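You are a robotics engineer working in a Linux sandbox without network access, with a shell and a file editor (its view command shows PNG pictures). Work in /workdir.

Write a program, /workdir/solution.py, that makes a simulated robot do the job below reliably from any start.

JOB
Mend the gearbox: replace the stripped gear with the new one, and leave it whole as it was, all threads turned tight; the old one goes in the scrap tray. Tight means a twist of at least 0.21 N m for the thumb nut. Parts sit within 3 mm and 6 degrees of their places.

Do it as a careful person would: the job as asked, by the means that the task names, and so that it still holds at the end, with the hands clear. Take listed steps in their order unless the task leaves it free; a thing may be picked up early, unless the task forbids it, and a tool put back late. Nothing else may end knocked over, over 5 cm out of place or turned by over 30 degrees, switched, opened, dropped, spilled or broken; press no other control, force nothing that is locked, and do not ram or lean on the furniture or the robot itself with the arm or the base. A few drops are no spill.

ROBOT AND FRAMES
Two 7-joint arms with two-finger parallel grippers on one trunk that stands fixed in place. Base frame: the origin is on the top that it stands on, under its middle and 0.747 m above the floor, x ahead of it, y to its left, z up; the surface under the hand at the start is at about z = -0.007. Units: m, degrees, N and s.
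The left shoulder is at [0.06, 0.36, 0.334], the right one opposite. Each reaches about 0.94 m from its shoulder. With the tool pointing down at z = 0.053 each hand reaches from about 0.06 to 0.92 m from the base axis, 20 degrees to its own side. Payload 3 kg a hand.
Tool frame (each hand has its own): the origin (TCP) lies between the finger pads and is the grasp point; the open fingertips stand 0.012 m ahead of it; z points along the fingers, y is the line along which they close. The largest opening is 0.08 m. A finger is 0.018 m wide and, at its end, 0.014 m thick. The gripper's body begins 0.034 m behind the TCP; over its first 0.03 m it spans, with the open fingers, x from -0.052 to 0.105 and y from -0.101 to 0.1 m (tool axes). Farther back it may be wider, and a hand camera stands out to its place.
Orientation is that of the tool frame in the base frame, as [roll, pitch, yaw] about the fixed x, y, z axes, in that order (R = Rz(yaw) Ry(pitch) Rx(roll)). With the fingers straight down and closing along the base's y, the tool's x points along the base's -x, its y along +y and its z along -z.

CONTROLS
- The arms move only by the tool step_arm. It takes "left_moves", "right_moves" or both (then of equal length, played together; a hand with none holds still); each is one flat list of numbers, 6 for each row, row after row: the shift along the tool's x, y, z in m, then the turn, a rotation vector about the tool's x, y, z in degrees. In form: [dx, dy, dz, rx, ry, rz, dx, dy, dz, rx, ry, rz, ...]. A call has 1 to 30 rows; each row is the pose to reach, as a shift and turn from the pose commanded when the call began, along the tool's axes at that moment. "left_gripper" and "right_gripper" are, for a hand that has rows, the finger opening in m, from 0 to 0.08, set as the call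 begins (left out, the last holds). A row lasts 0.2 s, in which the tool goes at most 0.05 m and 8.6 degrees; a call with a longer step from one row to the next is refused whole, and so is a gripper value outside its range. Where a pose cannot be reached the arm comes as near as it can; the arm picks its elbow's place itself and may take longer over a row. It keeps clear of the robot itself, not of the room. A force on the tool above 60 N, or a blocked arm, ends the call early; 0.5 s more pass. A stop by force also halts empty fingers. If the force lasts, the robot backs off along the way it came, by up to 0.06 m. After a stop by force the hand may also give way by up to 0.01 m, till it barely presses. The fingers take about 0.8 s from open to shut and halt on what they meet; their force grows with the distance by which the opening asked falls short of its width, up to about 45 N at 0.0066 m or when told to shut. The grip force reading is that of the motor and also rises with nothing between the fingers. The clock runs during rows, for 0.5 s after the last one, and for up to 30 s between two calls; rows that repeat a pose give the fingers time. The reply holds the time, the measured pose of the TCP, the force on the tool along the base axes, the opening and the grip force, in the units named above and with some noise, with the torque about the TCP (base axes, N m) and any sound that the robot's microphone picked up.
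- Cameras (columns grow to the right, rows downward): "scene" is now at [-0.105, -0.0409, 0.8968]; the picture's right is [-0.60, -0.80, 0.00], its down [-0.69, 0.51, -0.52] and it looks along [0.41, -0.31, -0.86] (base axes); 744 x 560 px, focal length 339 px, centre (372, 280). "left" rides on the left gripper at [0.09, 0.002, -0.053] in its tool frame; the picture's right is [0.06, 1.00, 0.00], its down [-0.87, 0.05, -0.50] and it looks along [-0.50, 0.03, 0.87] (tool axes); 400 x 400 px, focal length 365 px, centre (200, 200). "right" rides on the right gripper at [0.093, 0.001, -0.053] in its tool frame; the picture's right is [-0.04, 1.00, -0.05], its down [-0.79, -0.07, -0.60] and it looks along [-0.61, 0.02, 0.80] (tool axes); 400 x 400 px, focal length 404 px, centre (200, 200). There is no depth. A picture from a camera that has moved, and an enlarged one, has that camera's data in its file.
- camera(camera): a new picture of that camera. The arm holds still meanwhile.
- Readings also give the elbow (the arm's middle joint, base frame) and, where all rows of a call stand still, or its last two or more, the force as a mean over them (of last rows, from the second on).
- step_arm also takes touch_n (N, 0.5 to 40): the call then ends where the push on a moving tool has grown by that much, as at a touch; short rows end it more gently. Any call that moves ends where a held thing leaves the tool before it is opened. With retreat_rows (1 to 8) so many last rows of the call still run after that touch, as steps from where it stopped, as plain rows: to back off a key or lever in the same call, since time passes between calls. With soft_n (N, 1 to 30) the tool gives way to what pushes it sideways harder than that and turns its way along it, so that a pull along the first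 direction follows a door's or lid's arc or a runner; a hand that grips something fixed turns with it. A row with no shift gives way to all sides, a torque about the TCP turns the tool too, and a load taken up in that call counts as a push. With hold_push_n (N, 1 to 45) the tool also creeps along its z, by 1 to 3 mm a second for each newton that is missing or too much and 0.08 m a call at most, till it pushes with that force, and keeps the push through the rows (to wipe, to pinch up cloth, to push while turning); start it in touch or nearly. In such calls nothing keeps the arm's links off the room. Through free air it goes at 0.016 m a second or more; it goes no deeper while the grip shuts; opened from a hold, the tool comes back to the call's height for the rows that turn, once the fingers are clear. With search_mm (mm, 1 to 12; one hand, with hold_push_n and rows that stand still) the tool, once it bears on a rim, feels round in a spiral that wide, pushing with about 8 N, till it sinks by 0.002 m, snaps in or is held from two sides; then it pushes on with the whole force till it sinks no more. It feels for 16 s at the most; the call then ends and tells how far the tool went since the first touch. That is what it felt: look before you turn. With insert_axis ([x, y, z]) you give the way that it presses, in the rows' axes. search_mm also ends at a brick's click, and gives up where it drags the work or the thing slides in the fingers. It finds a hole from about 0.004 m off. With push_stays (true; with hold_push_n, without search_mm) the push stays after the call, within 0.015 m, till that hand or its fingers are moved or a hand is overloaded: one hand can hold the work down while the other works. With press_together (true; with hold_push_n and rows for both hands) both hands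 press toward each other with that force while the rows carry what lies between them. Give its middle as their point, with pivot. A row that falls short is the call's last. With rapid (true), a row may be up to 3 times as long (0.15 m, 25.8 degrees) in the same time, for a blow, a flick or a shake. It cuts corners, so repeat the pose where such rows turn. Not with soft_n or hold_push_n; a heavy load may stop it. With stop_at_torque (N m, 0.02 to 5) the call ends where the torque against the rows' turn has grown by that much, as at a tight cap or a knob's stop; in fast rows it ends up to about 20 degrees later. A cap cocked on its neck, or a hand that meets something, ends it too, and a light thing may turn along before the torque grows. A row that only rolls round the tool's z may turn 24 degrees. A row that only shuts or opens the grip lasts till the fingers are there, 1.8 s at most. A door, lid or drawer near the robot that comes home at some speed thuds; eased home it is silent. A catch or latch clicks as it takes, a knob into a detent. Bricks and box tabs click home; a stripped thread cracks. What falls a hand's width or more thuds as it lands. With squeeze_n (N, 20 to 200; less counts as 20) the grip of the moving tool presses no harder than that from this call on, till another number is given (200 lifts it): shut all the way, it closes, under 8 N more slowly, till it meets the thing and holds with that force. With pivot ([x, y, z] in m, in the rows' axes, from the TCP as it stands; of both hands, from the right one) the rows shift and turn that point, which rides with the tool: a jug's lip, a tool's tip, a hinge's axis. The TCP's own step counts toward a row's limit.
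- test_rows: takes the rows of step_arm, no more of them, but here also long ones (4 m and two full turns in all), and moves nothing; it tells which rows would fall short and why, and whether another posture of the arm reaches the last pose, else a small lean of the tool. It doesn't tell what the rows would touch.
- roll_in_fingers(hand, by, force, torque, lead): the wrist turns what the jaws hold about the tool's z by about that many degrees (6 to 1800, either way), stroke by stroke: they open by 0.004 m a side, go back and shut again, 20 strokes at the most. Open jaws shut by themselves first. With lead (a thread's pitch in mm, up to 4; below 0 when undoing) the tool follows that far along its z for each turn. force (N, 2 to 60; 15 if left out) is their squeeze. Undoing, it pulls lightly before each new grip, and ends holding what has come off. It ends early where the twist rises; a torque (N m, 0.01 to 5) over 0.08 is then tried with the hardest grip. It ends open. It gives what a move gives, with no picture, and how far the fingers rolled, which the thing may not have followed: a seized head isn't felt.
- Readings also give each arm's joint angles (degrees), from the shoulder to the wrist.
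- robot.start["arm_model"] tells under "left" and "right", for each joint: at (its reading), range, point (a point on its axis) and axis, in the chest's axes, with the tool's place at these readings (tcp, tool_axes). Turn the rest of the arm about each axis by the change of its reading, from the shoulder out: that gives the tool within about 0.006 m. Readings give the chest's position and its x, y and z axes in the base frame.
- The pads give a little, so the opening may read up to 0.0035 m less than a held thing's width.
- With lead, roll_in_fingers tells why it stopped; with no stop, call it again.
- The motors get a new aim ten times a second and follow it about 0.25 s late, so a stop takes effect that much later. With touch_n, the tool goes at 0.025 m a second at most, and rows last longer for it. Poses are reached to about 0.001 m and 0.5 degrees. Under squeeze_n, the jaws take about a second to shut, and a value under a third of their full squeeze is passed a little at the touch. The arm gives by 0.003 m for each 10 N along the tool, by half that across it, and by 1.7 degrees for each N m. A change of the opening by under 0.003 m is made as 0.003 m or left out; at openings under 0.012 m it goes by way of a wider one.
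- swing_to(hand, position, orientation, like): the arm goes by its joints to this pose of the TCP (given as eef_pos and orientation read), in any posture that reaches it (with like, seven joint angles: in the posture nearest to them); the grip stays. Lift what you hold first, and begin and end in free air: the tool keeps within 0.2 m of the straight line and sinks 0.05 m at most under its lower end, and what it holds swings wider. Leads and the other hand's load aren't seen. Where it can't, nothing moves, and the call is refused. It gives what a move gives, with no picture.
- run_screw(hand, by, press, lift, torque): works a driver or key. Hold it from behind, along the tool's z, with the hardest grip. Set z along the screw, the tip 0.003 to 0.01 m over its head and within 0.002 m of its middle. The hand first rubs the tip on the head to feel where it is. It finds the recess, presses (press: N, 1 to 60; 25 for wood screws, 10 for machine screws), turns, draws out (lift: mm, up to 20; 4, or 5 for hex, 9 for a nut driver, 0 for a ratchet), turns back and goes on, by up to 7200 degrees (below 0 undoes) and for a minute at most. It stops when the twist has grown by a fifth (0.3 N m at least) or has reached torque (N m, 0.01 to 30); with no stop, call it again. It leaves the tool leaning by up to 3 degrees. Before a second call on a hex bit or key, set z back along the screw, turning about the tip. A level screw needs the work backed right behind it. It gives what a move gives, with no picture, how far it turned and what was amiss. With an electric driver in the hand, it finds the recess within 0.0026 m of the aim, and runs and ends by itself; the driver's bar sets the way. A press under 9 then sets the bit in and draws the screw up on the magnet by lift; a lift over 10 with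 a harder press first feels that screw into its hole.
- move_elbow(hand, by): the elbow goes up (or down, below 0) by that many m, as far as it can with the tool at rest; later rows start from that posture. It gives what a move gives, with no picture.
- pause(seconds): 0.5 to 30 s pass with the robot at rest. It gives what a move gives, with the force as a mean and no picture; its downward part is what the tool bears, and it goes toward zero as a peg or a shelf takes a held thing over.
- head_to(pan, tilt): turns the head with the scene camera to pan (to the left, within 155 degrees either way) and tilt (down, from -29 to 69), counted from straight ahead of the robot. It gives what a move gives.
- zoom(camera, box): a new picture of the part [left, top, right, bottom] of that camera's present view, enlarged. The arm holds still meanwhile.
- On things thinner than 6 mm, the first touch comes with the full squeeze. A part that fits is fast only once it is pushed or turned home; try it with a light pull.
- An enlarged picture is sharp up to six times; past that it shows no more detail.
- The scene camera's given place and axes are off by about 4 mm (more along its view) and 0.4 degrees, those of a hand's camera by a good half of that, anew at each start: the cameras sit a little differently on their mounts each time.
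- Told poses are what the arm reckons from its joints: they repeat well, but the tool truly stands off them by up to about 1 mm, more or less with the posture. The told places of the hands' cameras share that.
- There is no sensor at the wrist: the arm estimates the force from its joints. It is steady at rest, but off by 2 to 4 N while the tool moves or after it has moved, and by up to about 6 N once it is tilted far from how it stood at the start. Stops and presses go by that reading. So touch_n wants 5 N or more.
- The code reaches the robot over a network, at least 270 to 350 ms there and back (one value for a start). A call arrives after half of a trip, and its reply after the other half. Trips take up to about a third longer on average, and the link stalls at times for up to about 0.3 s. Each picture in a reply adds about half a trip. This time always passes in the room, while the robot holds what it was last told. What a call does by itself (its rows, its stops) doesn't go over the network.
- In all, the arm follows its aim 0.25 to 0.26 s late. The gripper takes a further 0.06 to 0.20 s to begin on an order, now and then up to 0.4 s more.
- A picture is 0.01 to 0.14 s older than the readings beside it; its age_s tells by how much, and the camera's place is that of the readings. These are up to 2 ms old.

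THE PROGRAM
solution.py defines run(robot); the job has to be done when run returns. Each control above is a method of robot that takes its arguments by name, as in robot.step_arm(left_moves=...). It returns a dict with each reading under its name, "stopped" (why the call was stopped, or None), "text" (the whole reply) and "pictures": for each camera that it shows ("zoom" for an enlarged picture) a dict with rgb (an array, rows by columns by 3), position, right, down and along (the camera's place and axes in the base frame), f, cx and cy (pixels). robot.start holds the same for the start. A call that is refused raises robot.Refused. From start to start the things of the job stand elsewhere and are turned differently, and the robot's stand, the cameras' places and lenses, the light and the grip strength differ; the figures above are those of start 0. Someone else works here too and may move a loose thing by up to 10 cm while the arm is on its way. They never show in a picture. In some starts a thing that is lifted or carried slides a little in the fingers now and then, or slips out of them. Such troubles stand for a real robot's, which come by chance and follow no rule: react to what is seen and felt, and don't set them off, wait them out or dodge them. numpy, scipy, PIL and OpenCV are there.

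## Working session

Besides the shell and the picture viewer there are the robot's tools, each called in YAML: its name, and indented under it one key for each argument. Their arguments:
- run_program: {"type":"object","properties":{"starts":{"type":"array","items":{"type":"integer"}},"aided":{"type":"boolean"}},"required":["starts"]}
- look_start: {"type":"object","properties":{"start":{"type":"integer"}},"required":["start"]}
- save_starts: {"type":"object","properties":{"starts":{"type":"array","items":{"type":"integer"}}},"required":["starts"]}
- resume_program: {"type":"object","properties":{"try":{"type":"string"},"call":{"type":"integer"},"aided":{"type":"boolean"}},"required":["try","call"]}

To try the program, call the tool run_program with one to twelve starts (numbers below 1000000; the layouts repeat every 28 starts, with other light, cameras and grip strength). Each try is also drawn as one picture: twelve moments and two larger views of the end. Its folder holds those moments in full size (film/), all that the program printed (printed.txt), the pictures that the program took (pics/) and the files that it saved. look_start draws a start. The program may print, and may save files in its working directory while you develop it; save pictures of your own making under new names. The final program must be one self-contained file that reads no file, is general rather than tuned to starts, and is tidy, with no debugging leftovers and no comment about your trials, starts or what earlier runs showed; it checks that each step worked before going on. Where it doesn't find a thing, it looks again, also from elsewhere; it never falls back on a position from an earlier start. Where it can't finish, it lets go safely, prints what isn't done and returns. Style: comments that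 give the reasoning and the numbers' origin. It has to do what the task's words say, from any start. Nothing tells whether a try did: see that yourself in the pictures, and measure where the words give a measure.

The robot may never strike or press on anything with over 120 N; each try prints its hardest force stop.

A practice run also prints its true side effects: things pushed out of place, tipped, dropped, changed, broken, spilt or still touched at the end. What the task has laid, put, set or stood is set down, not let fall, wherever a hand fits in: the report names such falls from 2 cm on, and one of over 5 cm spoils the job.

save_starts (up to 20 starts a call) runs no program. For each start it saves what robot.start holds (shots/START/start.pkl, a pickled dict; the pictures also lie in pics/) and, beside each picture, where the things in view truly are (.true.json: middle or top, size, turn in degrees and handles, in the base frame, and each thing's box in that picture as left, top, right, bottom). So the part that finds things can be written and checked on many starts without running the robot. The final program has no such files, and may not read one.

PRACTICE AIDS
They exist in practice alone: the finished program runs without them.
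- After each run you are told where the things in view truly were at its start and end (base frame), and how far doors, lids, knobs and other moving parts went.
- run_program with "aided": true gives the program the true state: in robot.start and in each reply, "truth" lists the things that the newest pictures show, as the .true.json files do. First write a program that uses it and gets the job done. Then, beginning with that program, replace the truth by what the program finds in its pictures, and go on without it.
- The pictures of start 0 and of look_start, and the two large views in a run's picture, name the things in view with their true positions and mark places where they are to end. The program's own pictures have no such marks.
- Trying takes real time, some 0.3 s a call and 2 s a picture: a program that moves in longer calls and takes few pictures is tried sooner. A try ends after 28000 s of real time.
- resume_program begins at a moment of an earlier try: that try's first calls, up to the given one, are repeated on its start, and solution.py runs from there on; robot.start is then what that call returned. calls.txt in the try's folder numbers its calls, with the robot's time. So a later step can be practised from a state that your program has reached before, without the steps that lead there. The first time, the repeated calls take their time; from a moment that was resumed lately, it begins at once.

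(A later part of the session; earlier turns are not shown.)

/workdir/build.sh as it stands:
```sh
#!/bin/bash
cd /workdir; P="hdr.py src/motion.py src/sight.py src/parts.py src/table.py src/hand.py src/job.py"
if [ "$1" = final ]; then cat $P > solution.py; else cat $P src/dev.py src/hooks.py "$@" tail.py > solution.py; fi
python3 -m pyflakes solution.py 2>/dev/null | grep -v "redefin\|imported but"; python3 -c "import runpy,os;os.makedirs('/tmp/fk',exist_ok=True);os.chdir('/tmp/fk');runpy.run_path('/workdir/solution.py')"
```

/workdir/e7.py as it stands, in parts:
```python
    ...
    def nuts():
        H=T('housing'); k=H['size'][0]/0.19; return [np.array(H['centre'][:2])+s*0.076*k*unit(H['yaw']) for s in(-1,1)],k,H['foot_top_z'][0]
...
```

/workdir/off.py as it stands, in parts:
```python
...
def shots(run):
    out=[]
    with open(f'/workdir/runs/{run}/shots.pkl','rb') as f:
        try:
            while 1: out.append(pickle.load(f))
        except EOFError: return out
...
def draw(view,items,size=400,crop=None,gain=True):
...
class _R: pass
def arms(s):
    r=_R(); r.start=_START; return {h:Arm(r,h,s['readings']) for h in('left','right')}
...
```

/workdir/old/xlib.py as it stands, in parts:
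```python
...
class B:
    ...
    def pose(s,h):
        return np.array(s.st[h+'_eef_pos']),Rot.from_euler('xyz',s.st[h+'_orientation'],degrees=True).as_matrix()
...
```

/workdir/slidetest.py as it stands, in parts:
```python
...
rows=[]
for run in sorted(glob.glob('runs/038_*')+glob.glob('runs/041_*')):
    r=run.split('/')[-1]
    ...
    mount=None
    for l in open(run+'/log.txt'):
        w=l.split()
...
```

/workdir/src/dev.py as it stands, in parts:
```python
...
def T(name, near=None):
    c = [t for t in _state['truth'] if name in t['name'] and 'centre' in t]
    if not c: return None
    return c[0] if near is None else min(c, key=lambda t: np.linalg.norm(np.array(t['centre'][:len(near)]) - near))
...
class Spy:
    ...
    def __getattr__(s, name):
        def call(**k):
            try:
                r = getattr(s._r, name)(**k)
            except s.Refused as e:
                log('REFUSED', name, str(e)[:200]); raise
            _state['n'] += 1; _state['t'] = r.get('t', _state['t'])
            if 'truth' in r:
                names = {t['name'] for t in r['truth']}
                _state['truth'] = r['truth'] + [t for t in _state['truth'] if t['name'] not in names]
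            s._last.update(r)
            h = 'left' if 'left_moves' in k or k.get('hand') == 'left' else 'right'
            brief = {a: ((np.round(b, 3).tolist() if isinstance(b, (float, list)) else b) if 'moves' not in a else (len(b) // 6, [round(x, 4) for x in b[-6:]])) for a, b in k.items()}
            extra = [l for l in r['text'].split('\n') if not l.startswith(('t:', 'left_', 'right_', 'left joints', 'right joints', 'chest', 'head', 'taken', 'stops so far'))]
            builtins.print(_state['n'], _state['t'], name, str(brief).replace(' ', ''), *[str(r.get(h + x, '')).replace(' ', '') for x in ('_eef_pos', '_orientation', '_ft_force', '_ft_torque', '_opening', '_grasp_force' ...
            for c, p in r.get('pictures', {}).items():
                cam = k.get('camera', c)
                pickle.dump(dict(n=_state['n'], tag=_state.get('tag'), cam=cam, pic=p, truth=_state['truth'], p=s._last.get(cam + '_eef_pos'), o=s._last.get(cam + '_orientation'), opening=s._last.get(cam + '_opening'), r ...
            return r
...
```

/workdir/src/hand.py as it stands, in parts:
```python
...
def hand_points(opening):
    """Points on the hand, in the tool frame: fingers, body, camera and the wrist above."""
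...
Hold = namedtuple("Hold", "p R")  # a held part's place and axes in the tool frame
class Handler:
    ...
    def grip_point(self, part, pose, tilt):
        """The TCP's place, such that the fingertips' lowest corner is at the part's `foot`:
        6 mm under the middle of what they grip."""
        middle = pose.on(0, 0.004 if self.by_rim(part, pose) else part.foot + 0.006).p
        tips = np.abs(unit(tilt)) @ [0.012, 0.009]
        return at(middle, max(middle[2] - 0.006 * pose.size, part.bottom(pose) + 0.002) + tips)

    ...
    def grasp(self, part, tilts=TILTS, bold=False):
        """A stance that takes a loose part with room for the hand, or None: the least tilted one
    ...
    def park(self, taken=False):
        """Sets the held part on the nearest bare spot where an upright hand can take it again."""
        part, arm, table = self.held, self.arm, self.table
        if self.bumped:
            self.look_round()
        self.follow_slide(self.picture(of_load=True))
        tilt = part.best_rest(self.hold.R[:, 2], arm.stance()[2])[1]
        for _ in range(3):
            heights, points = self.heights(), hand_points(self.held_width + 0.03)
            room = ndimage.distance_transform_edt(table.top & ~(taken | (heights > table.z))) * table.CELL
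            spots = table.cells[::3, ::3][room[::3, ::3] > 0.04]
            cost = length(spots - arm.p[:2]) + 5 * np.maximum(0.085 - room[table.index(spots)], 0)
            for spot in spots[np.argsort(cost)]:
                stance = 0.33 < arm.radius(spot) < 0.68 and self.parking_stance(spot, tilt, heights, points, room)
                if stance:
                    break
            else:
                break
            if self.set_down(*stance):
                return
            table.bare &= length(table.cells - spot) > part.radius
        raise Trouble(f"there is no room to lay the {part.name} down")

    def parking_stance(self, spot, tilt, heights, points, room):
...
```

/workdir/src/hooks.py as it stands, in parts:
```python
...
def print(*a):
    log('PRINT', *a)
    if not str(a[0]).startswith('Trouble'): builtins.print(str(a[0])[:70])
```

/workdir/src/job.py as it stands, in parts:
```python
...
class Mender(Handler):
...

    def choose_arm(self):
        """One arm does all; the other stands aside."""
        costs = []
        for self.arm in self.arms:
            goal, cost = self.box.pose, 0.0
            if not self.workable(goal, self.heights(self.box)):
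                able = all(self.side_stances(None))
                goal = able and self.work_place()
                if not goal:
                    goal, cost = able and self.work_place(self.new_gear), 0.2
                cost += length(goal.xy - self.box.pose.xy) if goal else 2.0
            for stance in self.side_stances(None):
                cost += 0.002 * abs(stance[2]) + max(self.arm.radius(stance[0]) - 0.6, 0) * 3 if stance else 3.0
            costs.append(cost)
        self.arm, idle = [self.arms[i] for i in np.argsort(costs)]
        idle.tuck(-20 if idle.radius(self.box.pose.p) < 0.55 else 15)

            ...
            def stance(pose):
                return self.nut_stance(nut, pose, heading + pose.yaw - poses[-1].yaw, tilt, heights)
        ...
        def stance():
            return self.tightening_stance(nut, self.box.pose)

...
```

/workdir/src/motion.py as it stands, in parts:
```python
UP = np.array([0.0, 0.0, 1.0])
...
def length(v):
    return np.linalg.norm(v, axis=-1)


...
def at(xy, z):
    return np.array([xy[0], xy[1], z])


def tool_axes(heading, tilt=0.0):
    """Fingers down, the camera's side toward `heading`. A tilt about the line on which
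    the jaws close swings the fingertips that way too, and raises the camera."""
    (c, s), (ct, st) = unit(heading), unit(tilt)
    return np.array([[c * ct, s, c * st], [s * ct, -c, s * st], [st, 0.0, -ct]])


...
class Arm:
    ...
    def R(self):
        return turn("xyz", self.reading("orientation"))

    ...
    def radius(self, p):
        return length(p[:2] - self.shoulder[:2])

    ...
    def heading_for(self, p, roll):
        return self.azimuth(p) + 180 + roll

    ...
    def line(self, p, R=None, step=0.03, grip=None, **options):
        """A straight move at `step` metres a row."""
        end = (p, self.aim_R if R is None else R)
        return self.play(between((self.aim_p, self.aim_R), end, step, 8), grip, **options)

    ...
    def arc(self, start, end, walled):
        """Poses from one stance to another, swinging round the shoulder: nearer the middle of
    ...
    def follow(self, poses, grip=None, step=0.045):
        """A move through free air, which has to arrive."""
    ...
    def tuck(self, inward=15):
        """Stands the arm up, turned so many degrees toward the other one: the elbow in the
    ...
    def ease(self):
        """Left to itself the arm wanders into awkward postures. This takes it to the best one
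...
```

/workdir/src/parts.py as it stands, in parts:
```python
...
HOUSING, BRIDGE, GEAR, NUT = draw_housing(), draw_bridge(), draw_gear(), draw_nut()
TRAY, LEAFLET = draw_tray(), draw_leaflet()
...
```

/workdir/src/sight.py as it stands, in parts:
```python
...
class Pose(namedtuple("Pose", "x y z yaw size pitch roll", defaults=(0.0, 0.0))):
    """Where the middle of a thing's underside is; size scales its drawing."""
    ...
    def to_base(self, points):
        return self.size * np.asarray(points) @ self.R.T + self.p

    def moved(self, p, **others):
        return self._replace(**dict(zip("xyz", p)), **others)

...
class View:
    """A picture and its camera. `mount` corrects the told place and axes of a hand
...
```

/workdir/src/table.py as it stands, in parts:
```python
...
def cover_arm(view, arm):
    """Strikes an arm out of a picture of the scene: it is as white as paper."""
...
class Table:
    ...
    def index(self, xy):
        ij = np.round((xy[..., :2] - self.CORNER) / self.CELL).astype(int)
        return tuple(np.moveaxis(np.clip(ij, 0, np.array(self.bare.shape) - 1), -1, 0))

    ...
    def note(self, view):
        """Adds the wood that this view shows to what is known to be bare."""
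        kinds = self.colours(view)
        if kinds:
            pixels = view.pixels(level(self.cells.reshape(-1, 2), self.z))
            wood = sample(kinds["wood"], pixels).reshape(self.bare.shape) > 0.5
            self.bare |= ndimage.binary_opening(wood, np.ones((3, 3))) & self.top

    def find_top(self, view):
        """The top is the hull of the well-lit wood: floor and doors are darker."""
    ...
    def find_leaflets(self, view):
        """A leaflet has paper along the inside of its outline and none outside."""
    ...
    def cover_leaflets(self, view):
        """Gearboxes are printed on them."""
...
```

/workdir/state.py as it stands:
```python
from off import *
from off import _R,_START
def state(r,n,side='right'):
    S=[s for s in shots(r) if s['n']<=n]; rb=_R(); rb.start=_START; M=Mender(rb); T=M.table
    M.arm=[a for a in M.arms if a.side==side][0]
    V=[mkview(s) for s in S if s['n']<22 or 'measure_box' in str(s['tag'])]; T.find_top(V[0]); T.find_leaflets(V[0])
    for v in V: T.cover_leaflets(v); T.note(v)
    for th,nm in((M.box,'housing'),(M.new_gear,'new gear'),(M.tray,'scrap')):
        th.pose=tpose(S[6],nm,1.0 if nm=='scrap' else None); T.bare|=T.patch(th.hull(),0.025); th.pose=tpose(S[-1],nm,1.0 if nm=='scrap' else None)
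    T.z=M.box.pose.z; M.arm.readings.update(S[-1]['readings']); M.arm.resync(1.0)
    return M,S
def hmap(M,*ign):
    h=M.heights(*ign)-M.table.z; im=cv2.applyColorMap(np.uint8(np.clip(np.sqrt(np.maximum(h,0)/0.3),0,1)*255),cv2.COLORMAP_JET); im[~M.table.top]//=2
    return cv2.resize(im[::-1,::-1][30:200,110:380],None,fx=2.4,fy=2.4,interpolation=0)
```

```bash
cd /workdir && python3 - <<'E'
from PIL import Image, ImageDraw
M=Image.new('RGB',(1200,600))
for i,n in enumerate((237,518,522,528,532,534,536,544)):
    im=Image.open(f'runs/045_start147/pics/{n}_right.png').convert('RGB').resize((300,300)); ImageDraw.Draw(im).text((3,3),str(n),fill=(0,255,0)); M.paste(im,(i%4*300,i//4*300))
M.save('/tmp/m.png')
E
sed -n 1,160p src/table.py
```

```text
# ---------------------------------------------------------------- the table

BALL = Rotation.create_group("I").apply([0.6, 0.0, 0.8])


def cover_arm(view, arm):
    """Strikes an arm out of a picture of the scene: it is as white as paper."""
    bar = 0.075 * at(unit(arm.sense * arm.reading("joint angles")[0] + 90), 0)
    elbow, wrist = arm.reading("elbow"), arm.wrist(arm.p, arm.R)
    for a, b, radius in ((at(arm.shoulder, 0) - [0.05, 0, 0], arm.shoulder, 0.075),
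                         (arm.shoulder - bar, arm.shoulder + bar, 0.065),
                         (arm.shoulder, elbow, 0.09), (elbow, wrist, 0.11), (wrist, arm.p + 0.07 * UP, 0.11)):
        view.cover(np.r_[a + radius * BALL, b + radius * BALL])


def cover_fingers(view, arm):
    for side in (-1, 1):
        corners = [[x * half, side * (arm.opening / 2 + y), z] for x in (-1, 1) for half, y, z in (
            (0.011, -0.002, 0.014), (0.011, 0.017, 0.014), (0.013, -0.002, -0.04),
            (0.013, 0.034, -0.02), (0.013, 0.034, -0.04))]
        view.cover(corners @ arm.R.T + arm.p)


class Table:
    """Where the top has been seen bare, and the leaflets that stand on it."""

    CELL = 0.005
    CORNER = np.array([-0.2, -1.1])

    def __init__(self):
        self.z = -0.005  # the middle of its range, until the gearbox is measured
        self.cells = np.stack(np.mgrid[:230, :440], axis=-1) * self.CELL + self.CORNER
        self.bare = np.zeros(self.cells.shape[:2], bool)
        self.top = ~self.bare
        self.walls = ~self.top
        self.leaflets = []

    def index(self, xy):
        ij = np.round((xy[..., :2] - self.CORNER) / self.CELL).astype(int)
        return tuple(np.moveaxis(np.clip(ij, 0, np.array(self.bare.shape) - 1), -1, 0))

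    def patch(self, corners, margin=0.0):
        """The cells under these points' hull."""
        corners = (corners[:, None, :2] + circle(margin + 1e-4, 0, 8)).reshape(-1, 2)
        hull = cv2.convexHull(np.int32((corners - self.CORNER)[:, ::-1] / self.CELL * 16))
        return cv2.fillConvexPoly(np.zeros(self.bare.shape, np.uint8), hull, 1, shift=4) > 0

    def heights(self, arms, small=0.05):
        """How high the things stand that are no part of the job. Where no wood has been seen,
        a small one may stand."""
        heights = np.where(self.bare | ~self.top, 0.0, small)
        for pose in self.leaflets:
            depth, _, top = pose.size * LEAFLET_CORNER
            # Its foot runs on behind it by a third; 12 mm is the doubt in its place.
            under = self.patch(pose.to_base(LEAFLET.edges[:, 0] * [1.3, 1, 1]), 0.012)
            board = np.minimum(((self.cells - pose.xy) @ unit(pose.yaw) + 0.012) / depth, 1.03) * top
            heights[under] = np.maximum(board[under], 0)
        for arm in arms:
            plate = self.patch(oblong(0.135, 0.105) + arm.shoulder[:2] - [0.04, 0])
            heights[plate] = 0.012
            heights[length(self.cells - arm.shoulder[:2]) < 0.072] = 0.4
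        heights[length(self.cells) < 0.055] = 0.4  # the foot of the head's mast
        return self.z + heights

    def colours(self, view):
        """Sorts pixels by how their tint differs from the wood's in the same picture,
        which takes out the camera's cast and most of the light."""
        red, green, blue = np.log(cv2.GaussianBlur(view.rgb, (0, 0), 0.8) + 4).transpose(2, 0, 1)
        tints = np.dstack([red - blue, red - green, green])
        x, y = self.cells.transpose(2, 0, 1)
        points = level(self.cells[self.bare if self.bare.any() else (x > 0) & (x < 0.45) & (abs(y) < 0.3)], self.z)
        points = points[view.shows(points)]
        if len(points) < 50:
            return None
        wood = np.median(sample(tints, view.pixels(points)), axis=0)
        warmth, light = tints[..., 0] / wood[0], green - wood[2]
        redness = tints[..., 1] - wood[1] * np.clip(warmth, 0.6, 1.2)
        kinds = dict(wood=(warmth > 0.62) & (warmth < 1.6) & (abs(redness) < 0.13) & (light > -1.2),
                     pale=(warmth < 0.62) & (warmth > -0.2) & (light > -1.2) & (abs(tints[..., 1]) < 0.3),
                     paper=((warmth < 0.7) & (abs(tints[..., 1]) < 0.35)) * np.clip(2 + 2 * light, 0, 1),
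                     lit=light > -0.55,
                     slate=(warmth < 0.4) & (light < 0.1),
                     yellow=(green - blue > 0.5) & (tints[..., 1] > -0.1),
                     red=(tints[..., 1] > wood[1] + 0.15) & (red > wood[1] + wood[2] - 1.6))
        return {name: np.float32(mask) * view.open for name, mask in kinds.items()}

    def note(self, view):
        """Adds the wood that this view shows to what is known to be bare."""
        kinds = self.colours(view)
        if kinds:
            pixels = view.pixels(level(self.cells.reshape(-1, 2), self.z))
            wood = sample(kinds["wood"], pixels).reshape(self.bare.shape) > 0.5
            self.bare |= ndimage.binary_opening(wood, np.ones((3, 3))) & self.top

    def find_top(self, view):
        """The top is the hull of the well-lit wood: floor and doors are darker."""
        pixels = view.pixels(level(self.cells.reshape(-1, 2), self.z))
        kinds = self.colours(view)
        wood = sample(kinds["wood"] * kinds["lit"], pixels).reshape(self.bare.shape) > 0.5
        wood = ndimage.binary_opening(wood, np.ones((9, 9)))
        if not wood.any():
            raise Trouble("the table top is not to be seen")
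        self.top = self.patch(self.cells[wood])
        # A wall may stand right behind the table, or near its ends; and there is no way
        # round the back of the head's mast.
        x, y = self.cells.transpose(2, 0, 1)
        away = ndimage.distance_transform_edt(~self.top) * self.CELL
        self.walls = (away > np.where(x > 0.65, 0, 0.2)) | (x + abs(y) < 0.05)

    def find_leaflets(self, view):
        """A leaflet has paper along the inside of its outline and none outside."""
        kinds = self.colours(view)
        paper = cv2.GaussianBlur(2 * kinds["paper"] - view.open, (0, 0), 1.5)
        spots = self.cells[::2, ::2].reshape(-1, 2)
        spots = spots[(share(kinds["paper"], view, spots, 0.02, self.z) > 0.2) | ~view.shows(level(spots, self.z))]
        spots = spots[(spots[:, 0] > 0.15) & (length(spots) < 0.95)]
        middle = LEAFLET_CORNER * [0.5, 0, 0.5]
        rim = LEAFLET.edges[::3, 0] - middle
        guesses = []
        for yaw in range(-90, 180, 4):
            facing = spots[(spots - view.eye[:2]) @ unit(yaw) > -0.1]
            for size in (0.94, 1.0, 1.06) if len(facing) else ():
                pose = Pose(0, 0, self.z, yaw, size)
                rims = [pose.to_base(middle + rim * scale) + level(facing, 0)[:, None] for scale in (0.93, 1.08)]
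                inside, outside = [sample(paper, view.pixels(points)) for points in rims]
                scores = np.mean(np.minimum(inside, -outside) + inside, axis=1)
                guesses += [(scores[i], pose.moved(facing[i])) for i in np.argsort(-scores)[:4] if scores[i] > 0.1]
        for _, guess in sorted(guesses, reverse=True)[:150]:
            if all(length(guess.to_base(middle) - known.to_base(middle)) > 0.3 for known in self.leaflets):
                pose = fit(LEAFLET, guess, [view], dict(x=0.02, y=0.02, yaw=4, size=0.04), 0.02)
                if likeness(LEAFLET, pose, [view]) > 0.45:
                    self.leaflets.append(pose)

    def move_leaflets_off(self, corners):
        """A part that lies against a leaflet shows where that begins, doubt and all."""
        for i, pose in enumerate(self.leaflets):
            x, y, _ = ((corners - pose.p) @ pose.R).T
            if abs(y).min() < LEAFLET_CORNER[1] and -0.012 < x.max() < 0.018:
                self.leaflets[i] = pose.on(x.max() + 0.012, 0)

    def cover_leaflets(self, view):
        """Gearboxes are printed on them."""
        for pose in self.leaflets:
            corners = pose.to_base(LEAFLET.edges[:, 0])
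            ahead = corners[(corners - view.eye) @ view.axes[2] > 0.02]
            if len(ahead):
                view.cover(ahead)


def share(mask, view, spots, radius, z):
    """How much of a ring round each spot has this colour."""
    return sample(mask, view.pixels(level(spots, z)[:, None] + level(circle(radius, 0, 12), 0))).mean(axis=1)


def doubts(shift, yaw, **others):
    return dict(x=shift, y=shift, yaw=yaw, **others)
```

View /tmp/m.png

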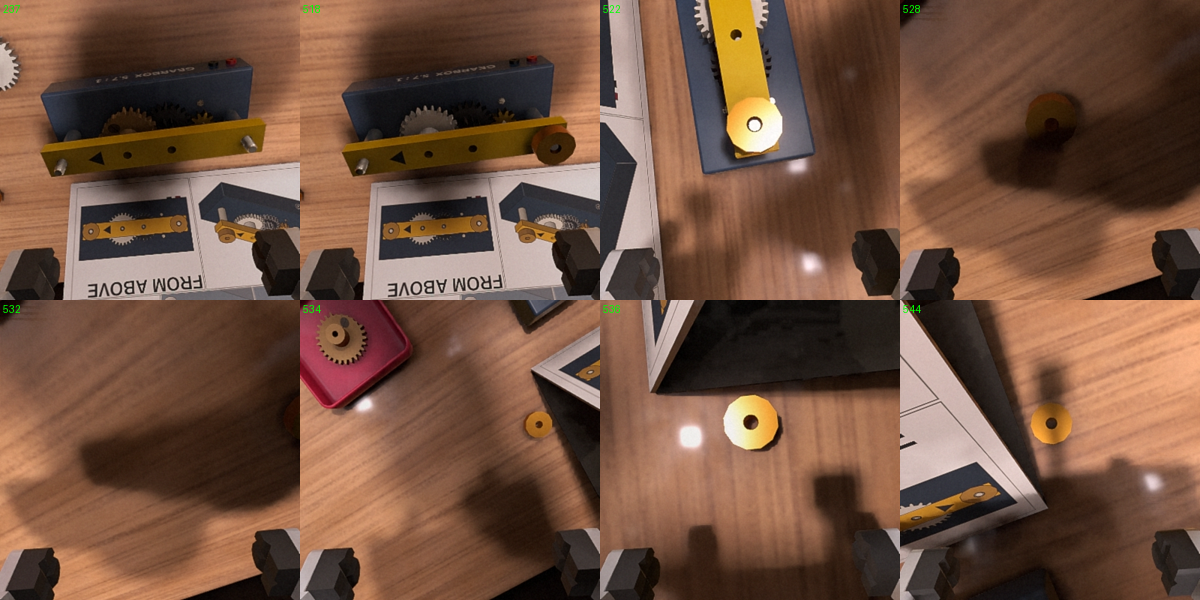

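```bash
cd /workdir && cat > b147.py <<'E'
from state import *
from off import _R,_START
import json
from PIL import Image
def load(f):
    f='runs/045_start147/pics/'+f; j=json.load(open(f+'.json')); j['rgb']=np.array(Image.open(f+'.png').convert('RGB')); return j
rb=_R(); rb.start=_START; M=Mender(rb); T=M.table
s=shots('043_start141')[0]; v=View(load('007_scene'))
for a in arms(s).values(): cover_arm(v,a)
T.find_top(v); T.find_leaflets(v); T.cover_leaflets(v); T.note(v); T.z=-0.003; T.bare|=T.top
M.box.pose=Pose(0.41,-0.35,T.z,-100,1.0); M.tray.pose=Pose(0.363,-0.631,T.z,-85,1.0); M.new_gear.fitted=True
nut=M.nuts[1]; nut.fitted=False; nut.pose=Pose(0.555,-0.49,T.z,0,1.0)
if __name__=='__main__':
    for L in T.leaflets: print(np.round(L,3), (nut.pose.p-L.p)@L.R)
    i=int(np.argmin([length(L.xy-nut.pose.xy) for L in T.leaflets])); L=T.leaflets[i]
    cv2.imwrite('/tmp/m.png',np.hstack([draw(View(load(n)),[(LEAFLET,L),(NUT,nut.pose)],460) for n in('534_right','544_right')]))
    for dy in np.arange(0,0.05,0.004):
        T.leaflets[i]=L.moved(L.to_base([0,dy,0])); print(round(dy,3),M.grasp(nut,bold=True))
E
python3 b147.py 2>&1 | sed 's/np.float64//g'
```

```text
[ 0.485 -0.271 -0.005  0.661  0.934  0.     0.   ] [ 0.0672 -0.2195  0.002 ]
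[ 0.496  0.471 -0.005  0.879  0.936  0.     0.   ] [ 0.0447 -0.9617  0.002 ]
0.0 None
0.004 None
0.008 None
0.012 None
0.016 None
0.02 None
0.024 None
0.028 None
0.032 (array([ 0.555 , -0.49  ,  0.0162]), (270.2712546441743), -25)
0.036 (array([ 0.555 , -0.49  ,  0.0154]), (270.2712546441743), -15)
0.04 (array([ 0.555 , -0.49  ,  0.0154]), (270.2712546441743), -15)
0.044 (array([ 0.555 , -0.49  ,  0.0154]), (270.2712546441743), -15)
0.048 (array([ 0.555 , -0.49  ,  0.0154]), (255.2712546441743), -15)
```

View /tmp/m.png

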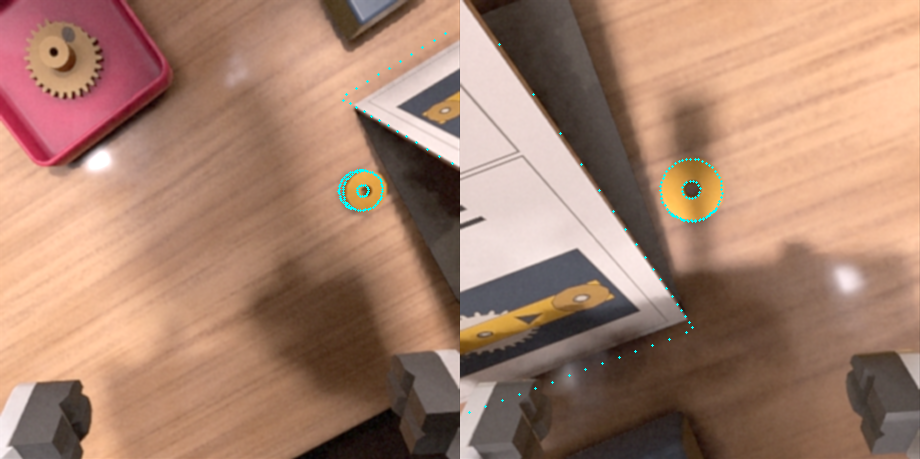

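```bash
cd /workdir && cat > /tmp/back_t.py <<'E'
def _mend(self):
    for arm in sorted(self.arms, key=lambda arm: -arm.p[1] * arm.inward): arm.tuck()
    arm = self.arms[0]
    box = T('housing'); nut = T('thumb nut', np.array([0.346, -0.253]))
    c = np.array(nut['centre']); top = nut['foot_top_z'][1]; r = nut['size'][0] / 2
    h = box['yaw'] + 180; R = tool_axes(h, 0); out = []
    p = at(c + R[:, 0] * (r + 0.05), top - 0.02)
    arm.follow(arm.arc(arm.stance(), (p + 0.15 * UP, h, 0), lambda *a: False), 0.035); arm.ease(); arm.line(p + 0.03 * UP, step=0.01)
    for y in (0, 0.03, 0.06, 0.09, -0.03, -0.06, -0.09):
        row = []
        for gap in (0.048, 0.04, 0.033, 0.028, 0.023):
            p = at(c + R[:, 0] * (r + gap) - y * R[:, 1], top - 0.025)
            arm.line(p, R, step=0.01)
            stop = arm.line(at(p, top - 0.078), step=0.002, touch_n=6)
            row.append((gap, round(top - arm.p[2], 4), bool(stop)))
            arm.line(p, R, step=0.01)
        builtins.print(y, str(row).replace('np.float64', ''))
Mender.mend = _mend
E
./build.sh /tmp/back_t.py
```

```text
(no output)
```

run_program:
  starts: [156]
  aided: true

```text
start 156: the program ran to its end; ended at 329 s after 113 calls; force stops 0; side effects: none; picture: runs/046_start156/film.png
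truly, at the start (base frame, m): gearbox housing middle [0.38, -0.318, 0.04], turned -63.0 degrees; step gear middle [0.373, -0.305, 0.045], turned -63.0 degrees; new gear middle [0.451, -0.562, 0.005], turned 11.0 degrees; gear bridge middle [0.38, -0.318, 0.067], turned -63.0 degrees; thumb nut middle [0.346, -0.253, 0.08], turned -63.0 degrees; thumb nut middle [0.413, -0.383, 0.081], turned -157.0 degrees; stripped gear middle [0.389, -0.336, 0.049], turned -63.0 degrees; scrap tray top [0.46, -0.697, -0.001], turned -77.0 degrees; motor pinion middle [0.358, -0.277, 0.034], turned to 0.0 degrees (shut 0.0, open 360.0); gearbox leaflet middle [0.59, -0.3, 0.133], turned -84.0 degrees; scrap tray middle [0.46, -0.697, 0.009], turned -77.0 degrees; control board middle [0.24, 0.059, 0.005], turned -121.0 degrees; wheel motor middle [0.313, 0.191, 0.02], turned -85.0 degrees
truly, at the end (base frame, m): gearbox housing middle [0.38, -0.318, 0.04], turned -63.0 degrees; step gear middle [0.373, -0.305, 0.045], turned -63.0 degrees; new gear middle [0.451, -0.562, 0.005], turned 11.0 degrees; gear bridge middle [0.38, -0.318, 0.067], turned -63.0 degrees; thumb nut middle [0.347, -0.253, 0.08], turned -63.0 degrees; thumb nut middle [0.413, -0.383, 0.081], turned -157.0 degrees; stripped gear middle [0.389, -0.336, 0.049], turned -63.0 degrees; gearbox leaflet middle [0.59, -0.3, 0.133], turned -84.0 degrees; control board middle [0.24, 0.059, 0.005], turned -121.0 degrees; wheel motor middle [0.313, 0.191, 0.02], turned -85.0 degrees; motor clip middle [0.175, 0.176, 0.007], turned -49.0 degrees
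truly, parts that move: motor pinion turns from 0 (shut) to 360 (open) degrees: 0 at the start, 0 to 0 on the way, -0 at the end
0 [(0.048, (0.0452), True), (0.04, (0.0446), True), (0.033, (0.0451), True), (0.028, (0.0449), True), (0.023, (0.0448), True)]
0.03 [(0.048, (0.0779), False), (0.04, (0.0786), False), (0.033, (0.0782), False), (0.028, (0.0782), False), (0.023, (0.0787), False)]
0.06 [(0.048, (0.0785), False), (0.04, (0.0779), False), (0.033, (0.0785), False), (0.028, (0.0788), False), (0.023, (0.0782), False)]
0.09 [(0.048, (0.0784), False), (0.04, (0.036), True), (0.033, (0.0811), True), (0.028, (0.0783), False), (0.023, (0.0781), False)]
-0.03 [(0.048, (0.0781), False), (0.04, (0.0786), False), (0.033, (0.0455), True), (0.028, (0.0451), True), (0.023, (0.0451), True)]
-0.06 [(0.048, (0.0783), False), (0.04, (0.0773), False), (0.033, (0.0778), False), (0.028, (0.0777), False), (0.023, (0.078), False)]
-0.09 [(0.048, (0.0777), False), (0.04, (0.0783), False), (0.033, (0.0782), False), (0.028, (0.0781), False), (0.023, (0.0778), False)]
```

```bash
cd /workdir && python3 - <<'E'
p='src/hand.py'; s=open(p).read()
old='''            spots = table.cells[::3, ::3][room[::3, ::3] > 0.04]
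            cost = length(spots - arm.p[:2]) + 5 * np.maximum(0.085 - room[table.index(spots)], 0)
            for spot in spots[np.argsort(cost)]:
'''
new='''            # The hand's body, 0.2 m across, passes over low things only.
            to_tall = ndimage.distance_transform_edt(heights < table.z + 0.11) * table.CELL
            cramped = np.maximum(0.085 - room, 0.15 - to_tall).clip(0)
            spots = table.cells[::3, ::3][room[::3, ::3] > 0.04]
            for spot in spots[np.argsort(length(spots - arm.p[:2]) + 5 * cramped[table.index(spots)])]:
'''
assert old in s; open(p,'w').write(s.replace(old,new))
E
cat > parktest.py <<'E'
from state import *
import re
# replay the three parkings of each logged run with the old and the new cost
def sim(M,new):
    out=[]
    for part in (*M.nuts,M.bridge): part.fitted=True
    for part in (*M.nuts,M.bridge):
        seat=M.seat(part); p=M.grip_point(part,seat,0); h=M.box.pose.yaw if part is M.bridge else M.arm.heading_for(p,M.arm.mid_roll+90)
        M.arm.aim_p,M.arm.aim_R=p,tool_axes(h,0); M.arm.readings[M.arm.side+'_eef_pos']=p; M.arm.readings[M.arm.side+'_opening']=part.width
        part.fitted=False; part.pose=seat; M.held=part; R=M.arm.aim_R; M.hold=Hold(R.T@(seat.p-p),R.T@seat.R); table=M.table
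        heights,points=M.heights(),hand_points(part.width+0.03)
        room=ndimage.distance_transform_edt(table.top&~(heights>table.z))*table.CELL
        tall=ndimage.distance_transform_edt(heights<table.z+0.11)*table.CELL
        cr=np.maximum(0.085-room,(0.15-tall)*new).clip(0); spots=table.cells[::3,::3][room[::3,::3]>0.04]
        for spot in spots[np.argsort(length(spots-p[:2])+5*cr[table.index(spots)])]:
            st=0.33<M.arm.radius(spot)<0.68 and M.parking_stance(spot,0,heights,points,room)
            if st: break
        M.held=None; part.pose=seat.moved(at(spot,table.z),yaw=st[1]) if st else None
        out.append('%3.0f/%2.0f/%2.0f'%(100*length(spot-p[:2]),100*room[table.index(spot)],100*tall[table.index(spot)]) if st else 'NONE')
    return ' '.join(out)
for run in sorted(glob.glob('runs/038_*')+glob.glob('runs/041_*')+glob.glob('runs/043_*')):
    L=open(run+'/log.txt').read().split('\n'); side=[l.split()[3] for l in L if 'choose_arm' in l][0]
    n=[int(l.split()[0]) for l in L if 'measure_box' in l][:2][-1]
    try: M,S=state(run.split('/')[-1],n,side)
    except Exception as e: print(run,e); continue
    print(run[5:],sim(M,0),' | ',sim(M,1))
E
python3 parktest.py
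```

```text
038_start101  10/ 8/10  16/ 8/15  17/ 9/20  |   13/ 8/19  14/ 7/14  19/ 8/15
038_start102  11/ 9/19  14/ 8/18  14/ 9/12  |   11/ 9/19  14/ 8/18  14/ 9/13
038_start112  11/ 8/23   8/ 4/14  24/ 9/15  |   11/ 8/23   8/ 4/14  24/ 9/15
038_start113  15/ 9/15  14/ 9/12  14/ 8/18  |   15/ 9/15  13/ 8/18  23/ 8/15
038_start114  11/ 9/12  12/ 8/26  13/ 8/24  |   12/ 9/16  12/ 8/26  13/ 8/24
038_start115  12/ 9/ 9  14/ 9/19  15/ 9/20  |   13/ 8/22  14/ 9/19  21/ 9/16
038_start116  18/ 8/15  10/ 8/10  25/ 9/15  |   17/ 8/15   8/ 6/13  25/ 9/15
038_start117  11/ 9/16   9/ 7/23  25/10/24  |   11/ 9/16   9/ 7/23  25/10/24
038_start118  27/ 9/10  11/ 8/ 8  27/ 8/21  |   29/ 9/15   8/ 6/12  30/ 9/23
038_start119  11/ 8/15  17/ 8/10  26/10/24  |   11/ 8/15  22/ 8/15  26/10/24
038_start120  11/ 9/24  15/ 9/12  17/ 9/21  |   11/ 9/24  18/ 8/16  20/ 9/21
038_start121  13/ 8/17  22/ 9/ 9  26/ 9/24  |   13/ 8/17  24/ 9/33  26/ 9/24
041_start122  12/ 8/ 8  17/ 8/20  18/ 9/20  |   13/ 9/22  16/ 7/19  20/ 9/15
041_start123  11/ 9/18  11/ 9/19  19/ 9/26  |   11/ 9/18  11/ 9/19  19/ 9/26
041_start124  11/ 9/16  18/10/15  15/ 9/14  |   11/ 9/16  18/10/15  15/ 8/15
041_start125  11/ 9/18  11/ 7/14  26/ 8/22  |   11/ 9/18  10/ 7/14  26/ 8/22
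041_start126  11/ 9/10  14/ 9/12  15/ 9/24  |   12/ 9/15  15/ 9/17  17/ 8/27
041_start127  11/ 9/26  12/ 8/23  15/ 9/13  |   11/ 9/26  12/ 8/23  18/ 9/16
041_start128  11/ 9/17  12/ 8/19  26/10/18  |   11/ 9/17  12/ 8/19  26/10/18
041_start129  12/ 9/11  18/ 9/16  20/ 8/16  |   13/ 9/18  26/ 8/15  25/ 9/17
041_start130  11/ 9/21  15/ 8/17  14/ 9/12  |   11/ 9/21  15/ 8/17  14/ 9/13
041_start131  11/ 9/26  12/ 8/15  17/ 9/12  |   11/ 9/26  12/ 8/15  18/ 8/16
041_start132  11/ 9/17  26/ 9/24  24/ 9/11  |   11/ 9/17  26/ 9/24  27/ 9/16
041_start133  11/ 9/22  16/ 8/14  17/ 9/12  |   11/ 9/22  16/ 8/14  17/ 8/24
043_start135  11/ 9/23  10/ 7/13  18/ 8/13  |   11/ 9/23  11/ 7/15  19/ 9/15
043_start140  11/ 9/17  32/ 9/21  20/ 8/20  |   11/ 9/17  32/ 9/21  20/ 8/20
043_start141  13/ 8/17  13/ 8/18  21/ 8/17  |   13/ 8/17  13/ 8/18  21/ 8/17
```

```bash
cd /workdir && sed -i 's/cramped = np.maximum(0.085 - room, 0.15 - to_tall).clip(0)/cramped = (0.085 - room).clip(0) + (0.15 - to_tall).clip(0)/' src/hand.py && sed -i 's/cr=np.maximum(0.085-room,(0.15-tall)\*new).clip(0)/cr=(0.085-room).clip(0)+(0.15-tall).clip(0)*new/' parktest.py && python3 parktest.py | awk -F'|' '{print $2}' | paste - - - - && ./build.sh final && python3 lint.py | head -2; awk 'length>120' solution.py | wc -l; md5sum solution.py; cp -r src old/src_047
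```

```text
   13/ 8/19  13/ 7/15  19/ 8/15	   11/ 9/19  14/ 8/18  14/ 9/13	   11/ 8/23  31/ 9/15  29/ 9/16	   15/ 9/15  13/ 8/18  23/ 8/15
   12/ 9/16  12/ 8/26  13/ 8/24	   13/ 8/22  14/ 9/19  21/ 9/16	   18/ 8/15  23/ 9/15  33/ 8/21	   11/ 9/16   9/ 7/23  25/10/24
   29/ 9/15  26/ 9/23  36/ 7/16	   11/ 8/15  22/ 8/15  26/10/24	   11/ 9/24  18/ 8/16  20/ 9/21	   13/ 8/17  24/ 9/33  26/ 9/24
   13/ 9/22  16/ 7/19  20/ 9/15	   11/ 9/18  11/ 9/19  19/ 9/26	   11/ 9/16  18/10/15  15/ 8/15	   11/ 9/18  24/ 9/15  26/ 8/22
   12/ 9/15  15/ 9/17  17/ 8/27	   11/ 9/26  12/ 8/23  18/ 9/16	   11/ 9/17  12/ 8/19  26/10/18	   13/ 9/18  26/ 8/15  25/ 9/17
   11/ 9/21  15/ 8/17  14/ 9/13	   11/ 9/26  12/ 8/15  18/ 8/16	   11/ 9/17  26/ 9/24  27/ 9/16	   11/ 9/22  19/10/16  17/ 8/24
   11/ 9/23  11/ 7/15  19/ 9/15	   11/ 9/17  32/ 9/21  20/ 8/20	   13/ 8/17  13/ 8/18  21/ 8/17	
unused [('run', 2289), ('_', 539)]
undefined {'trouble'}
0
f9c08ddec1f7d6a95d9623ff358aa137  solution.py
```

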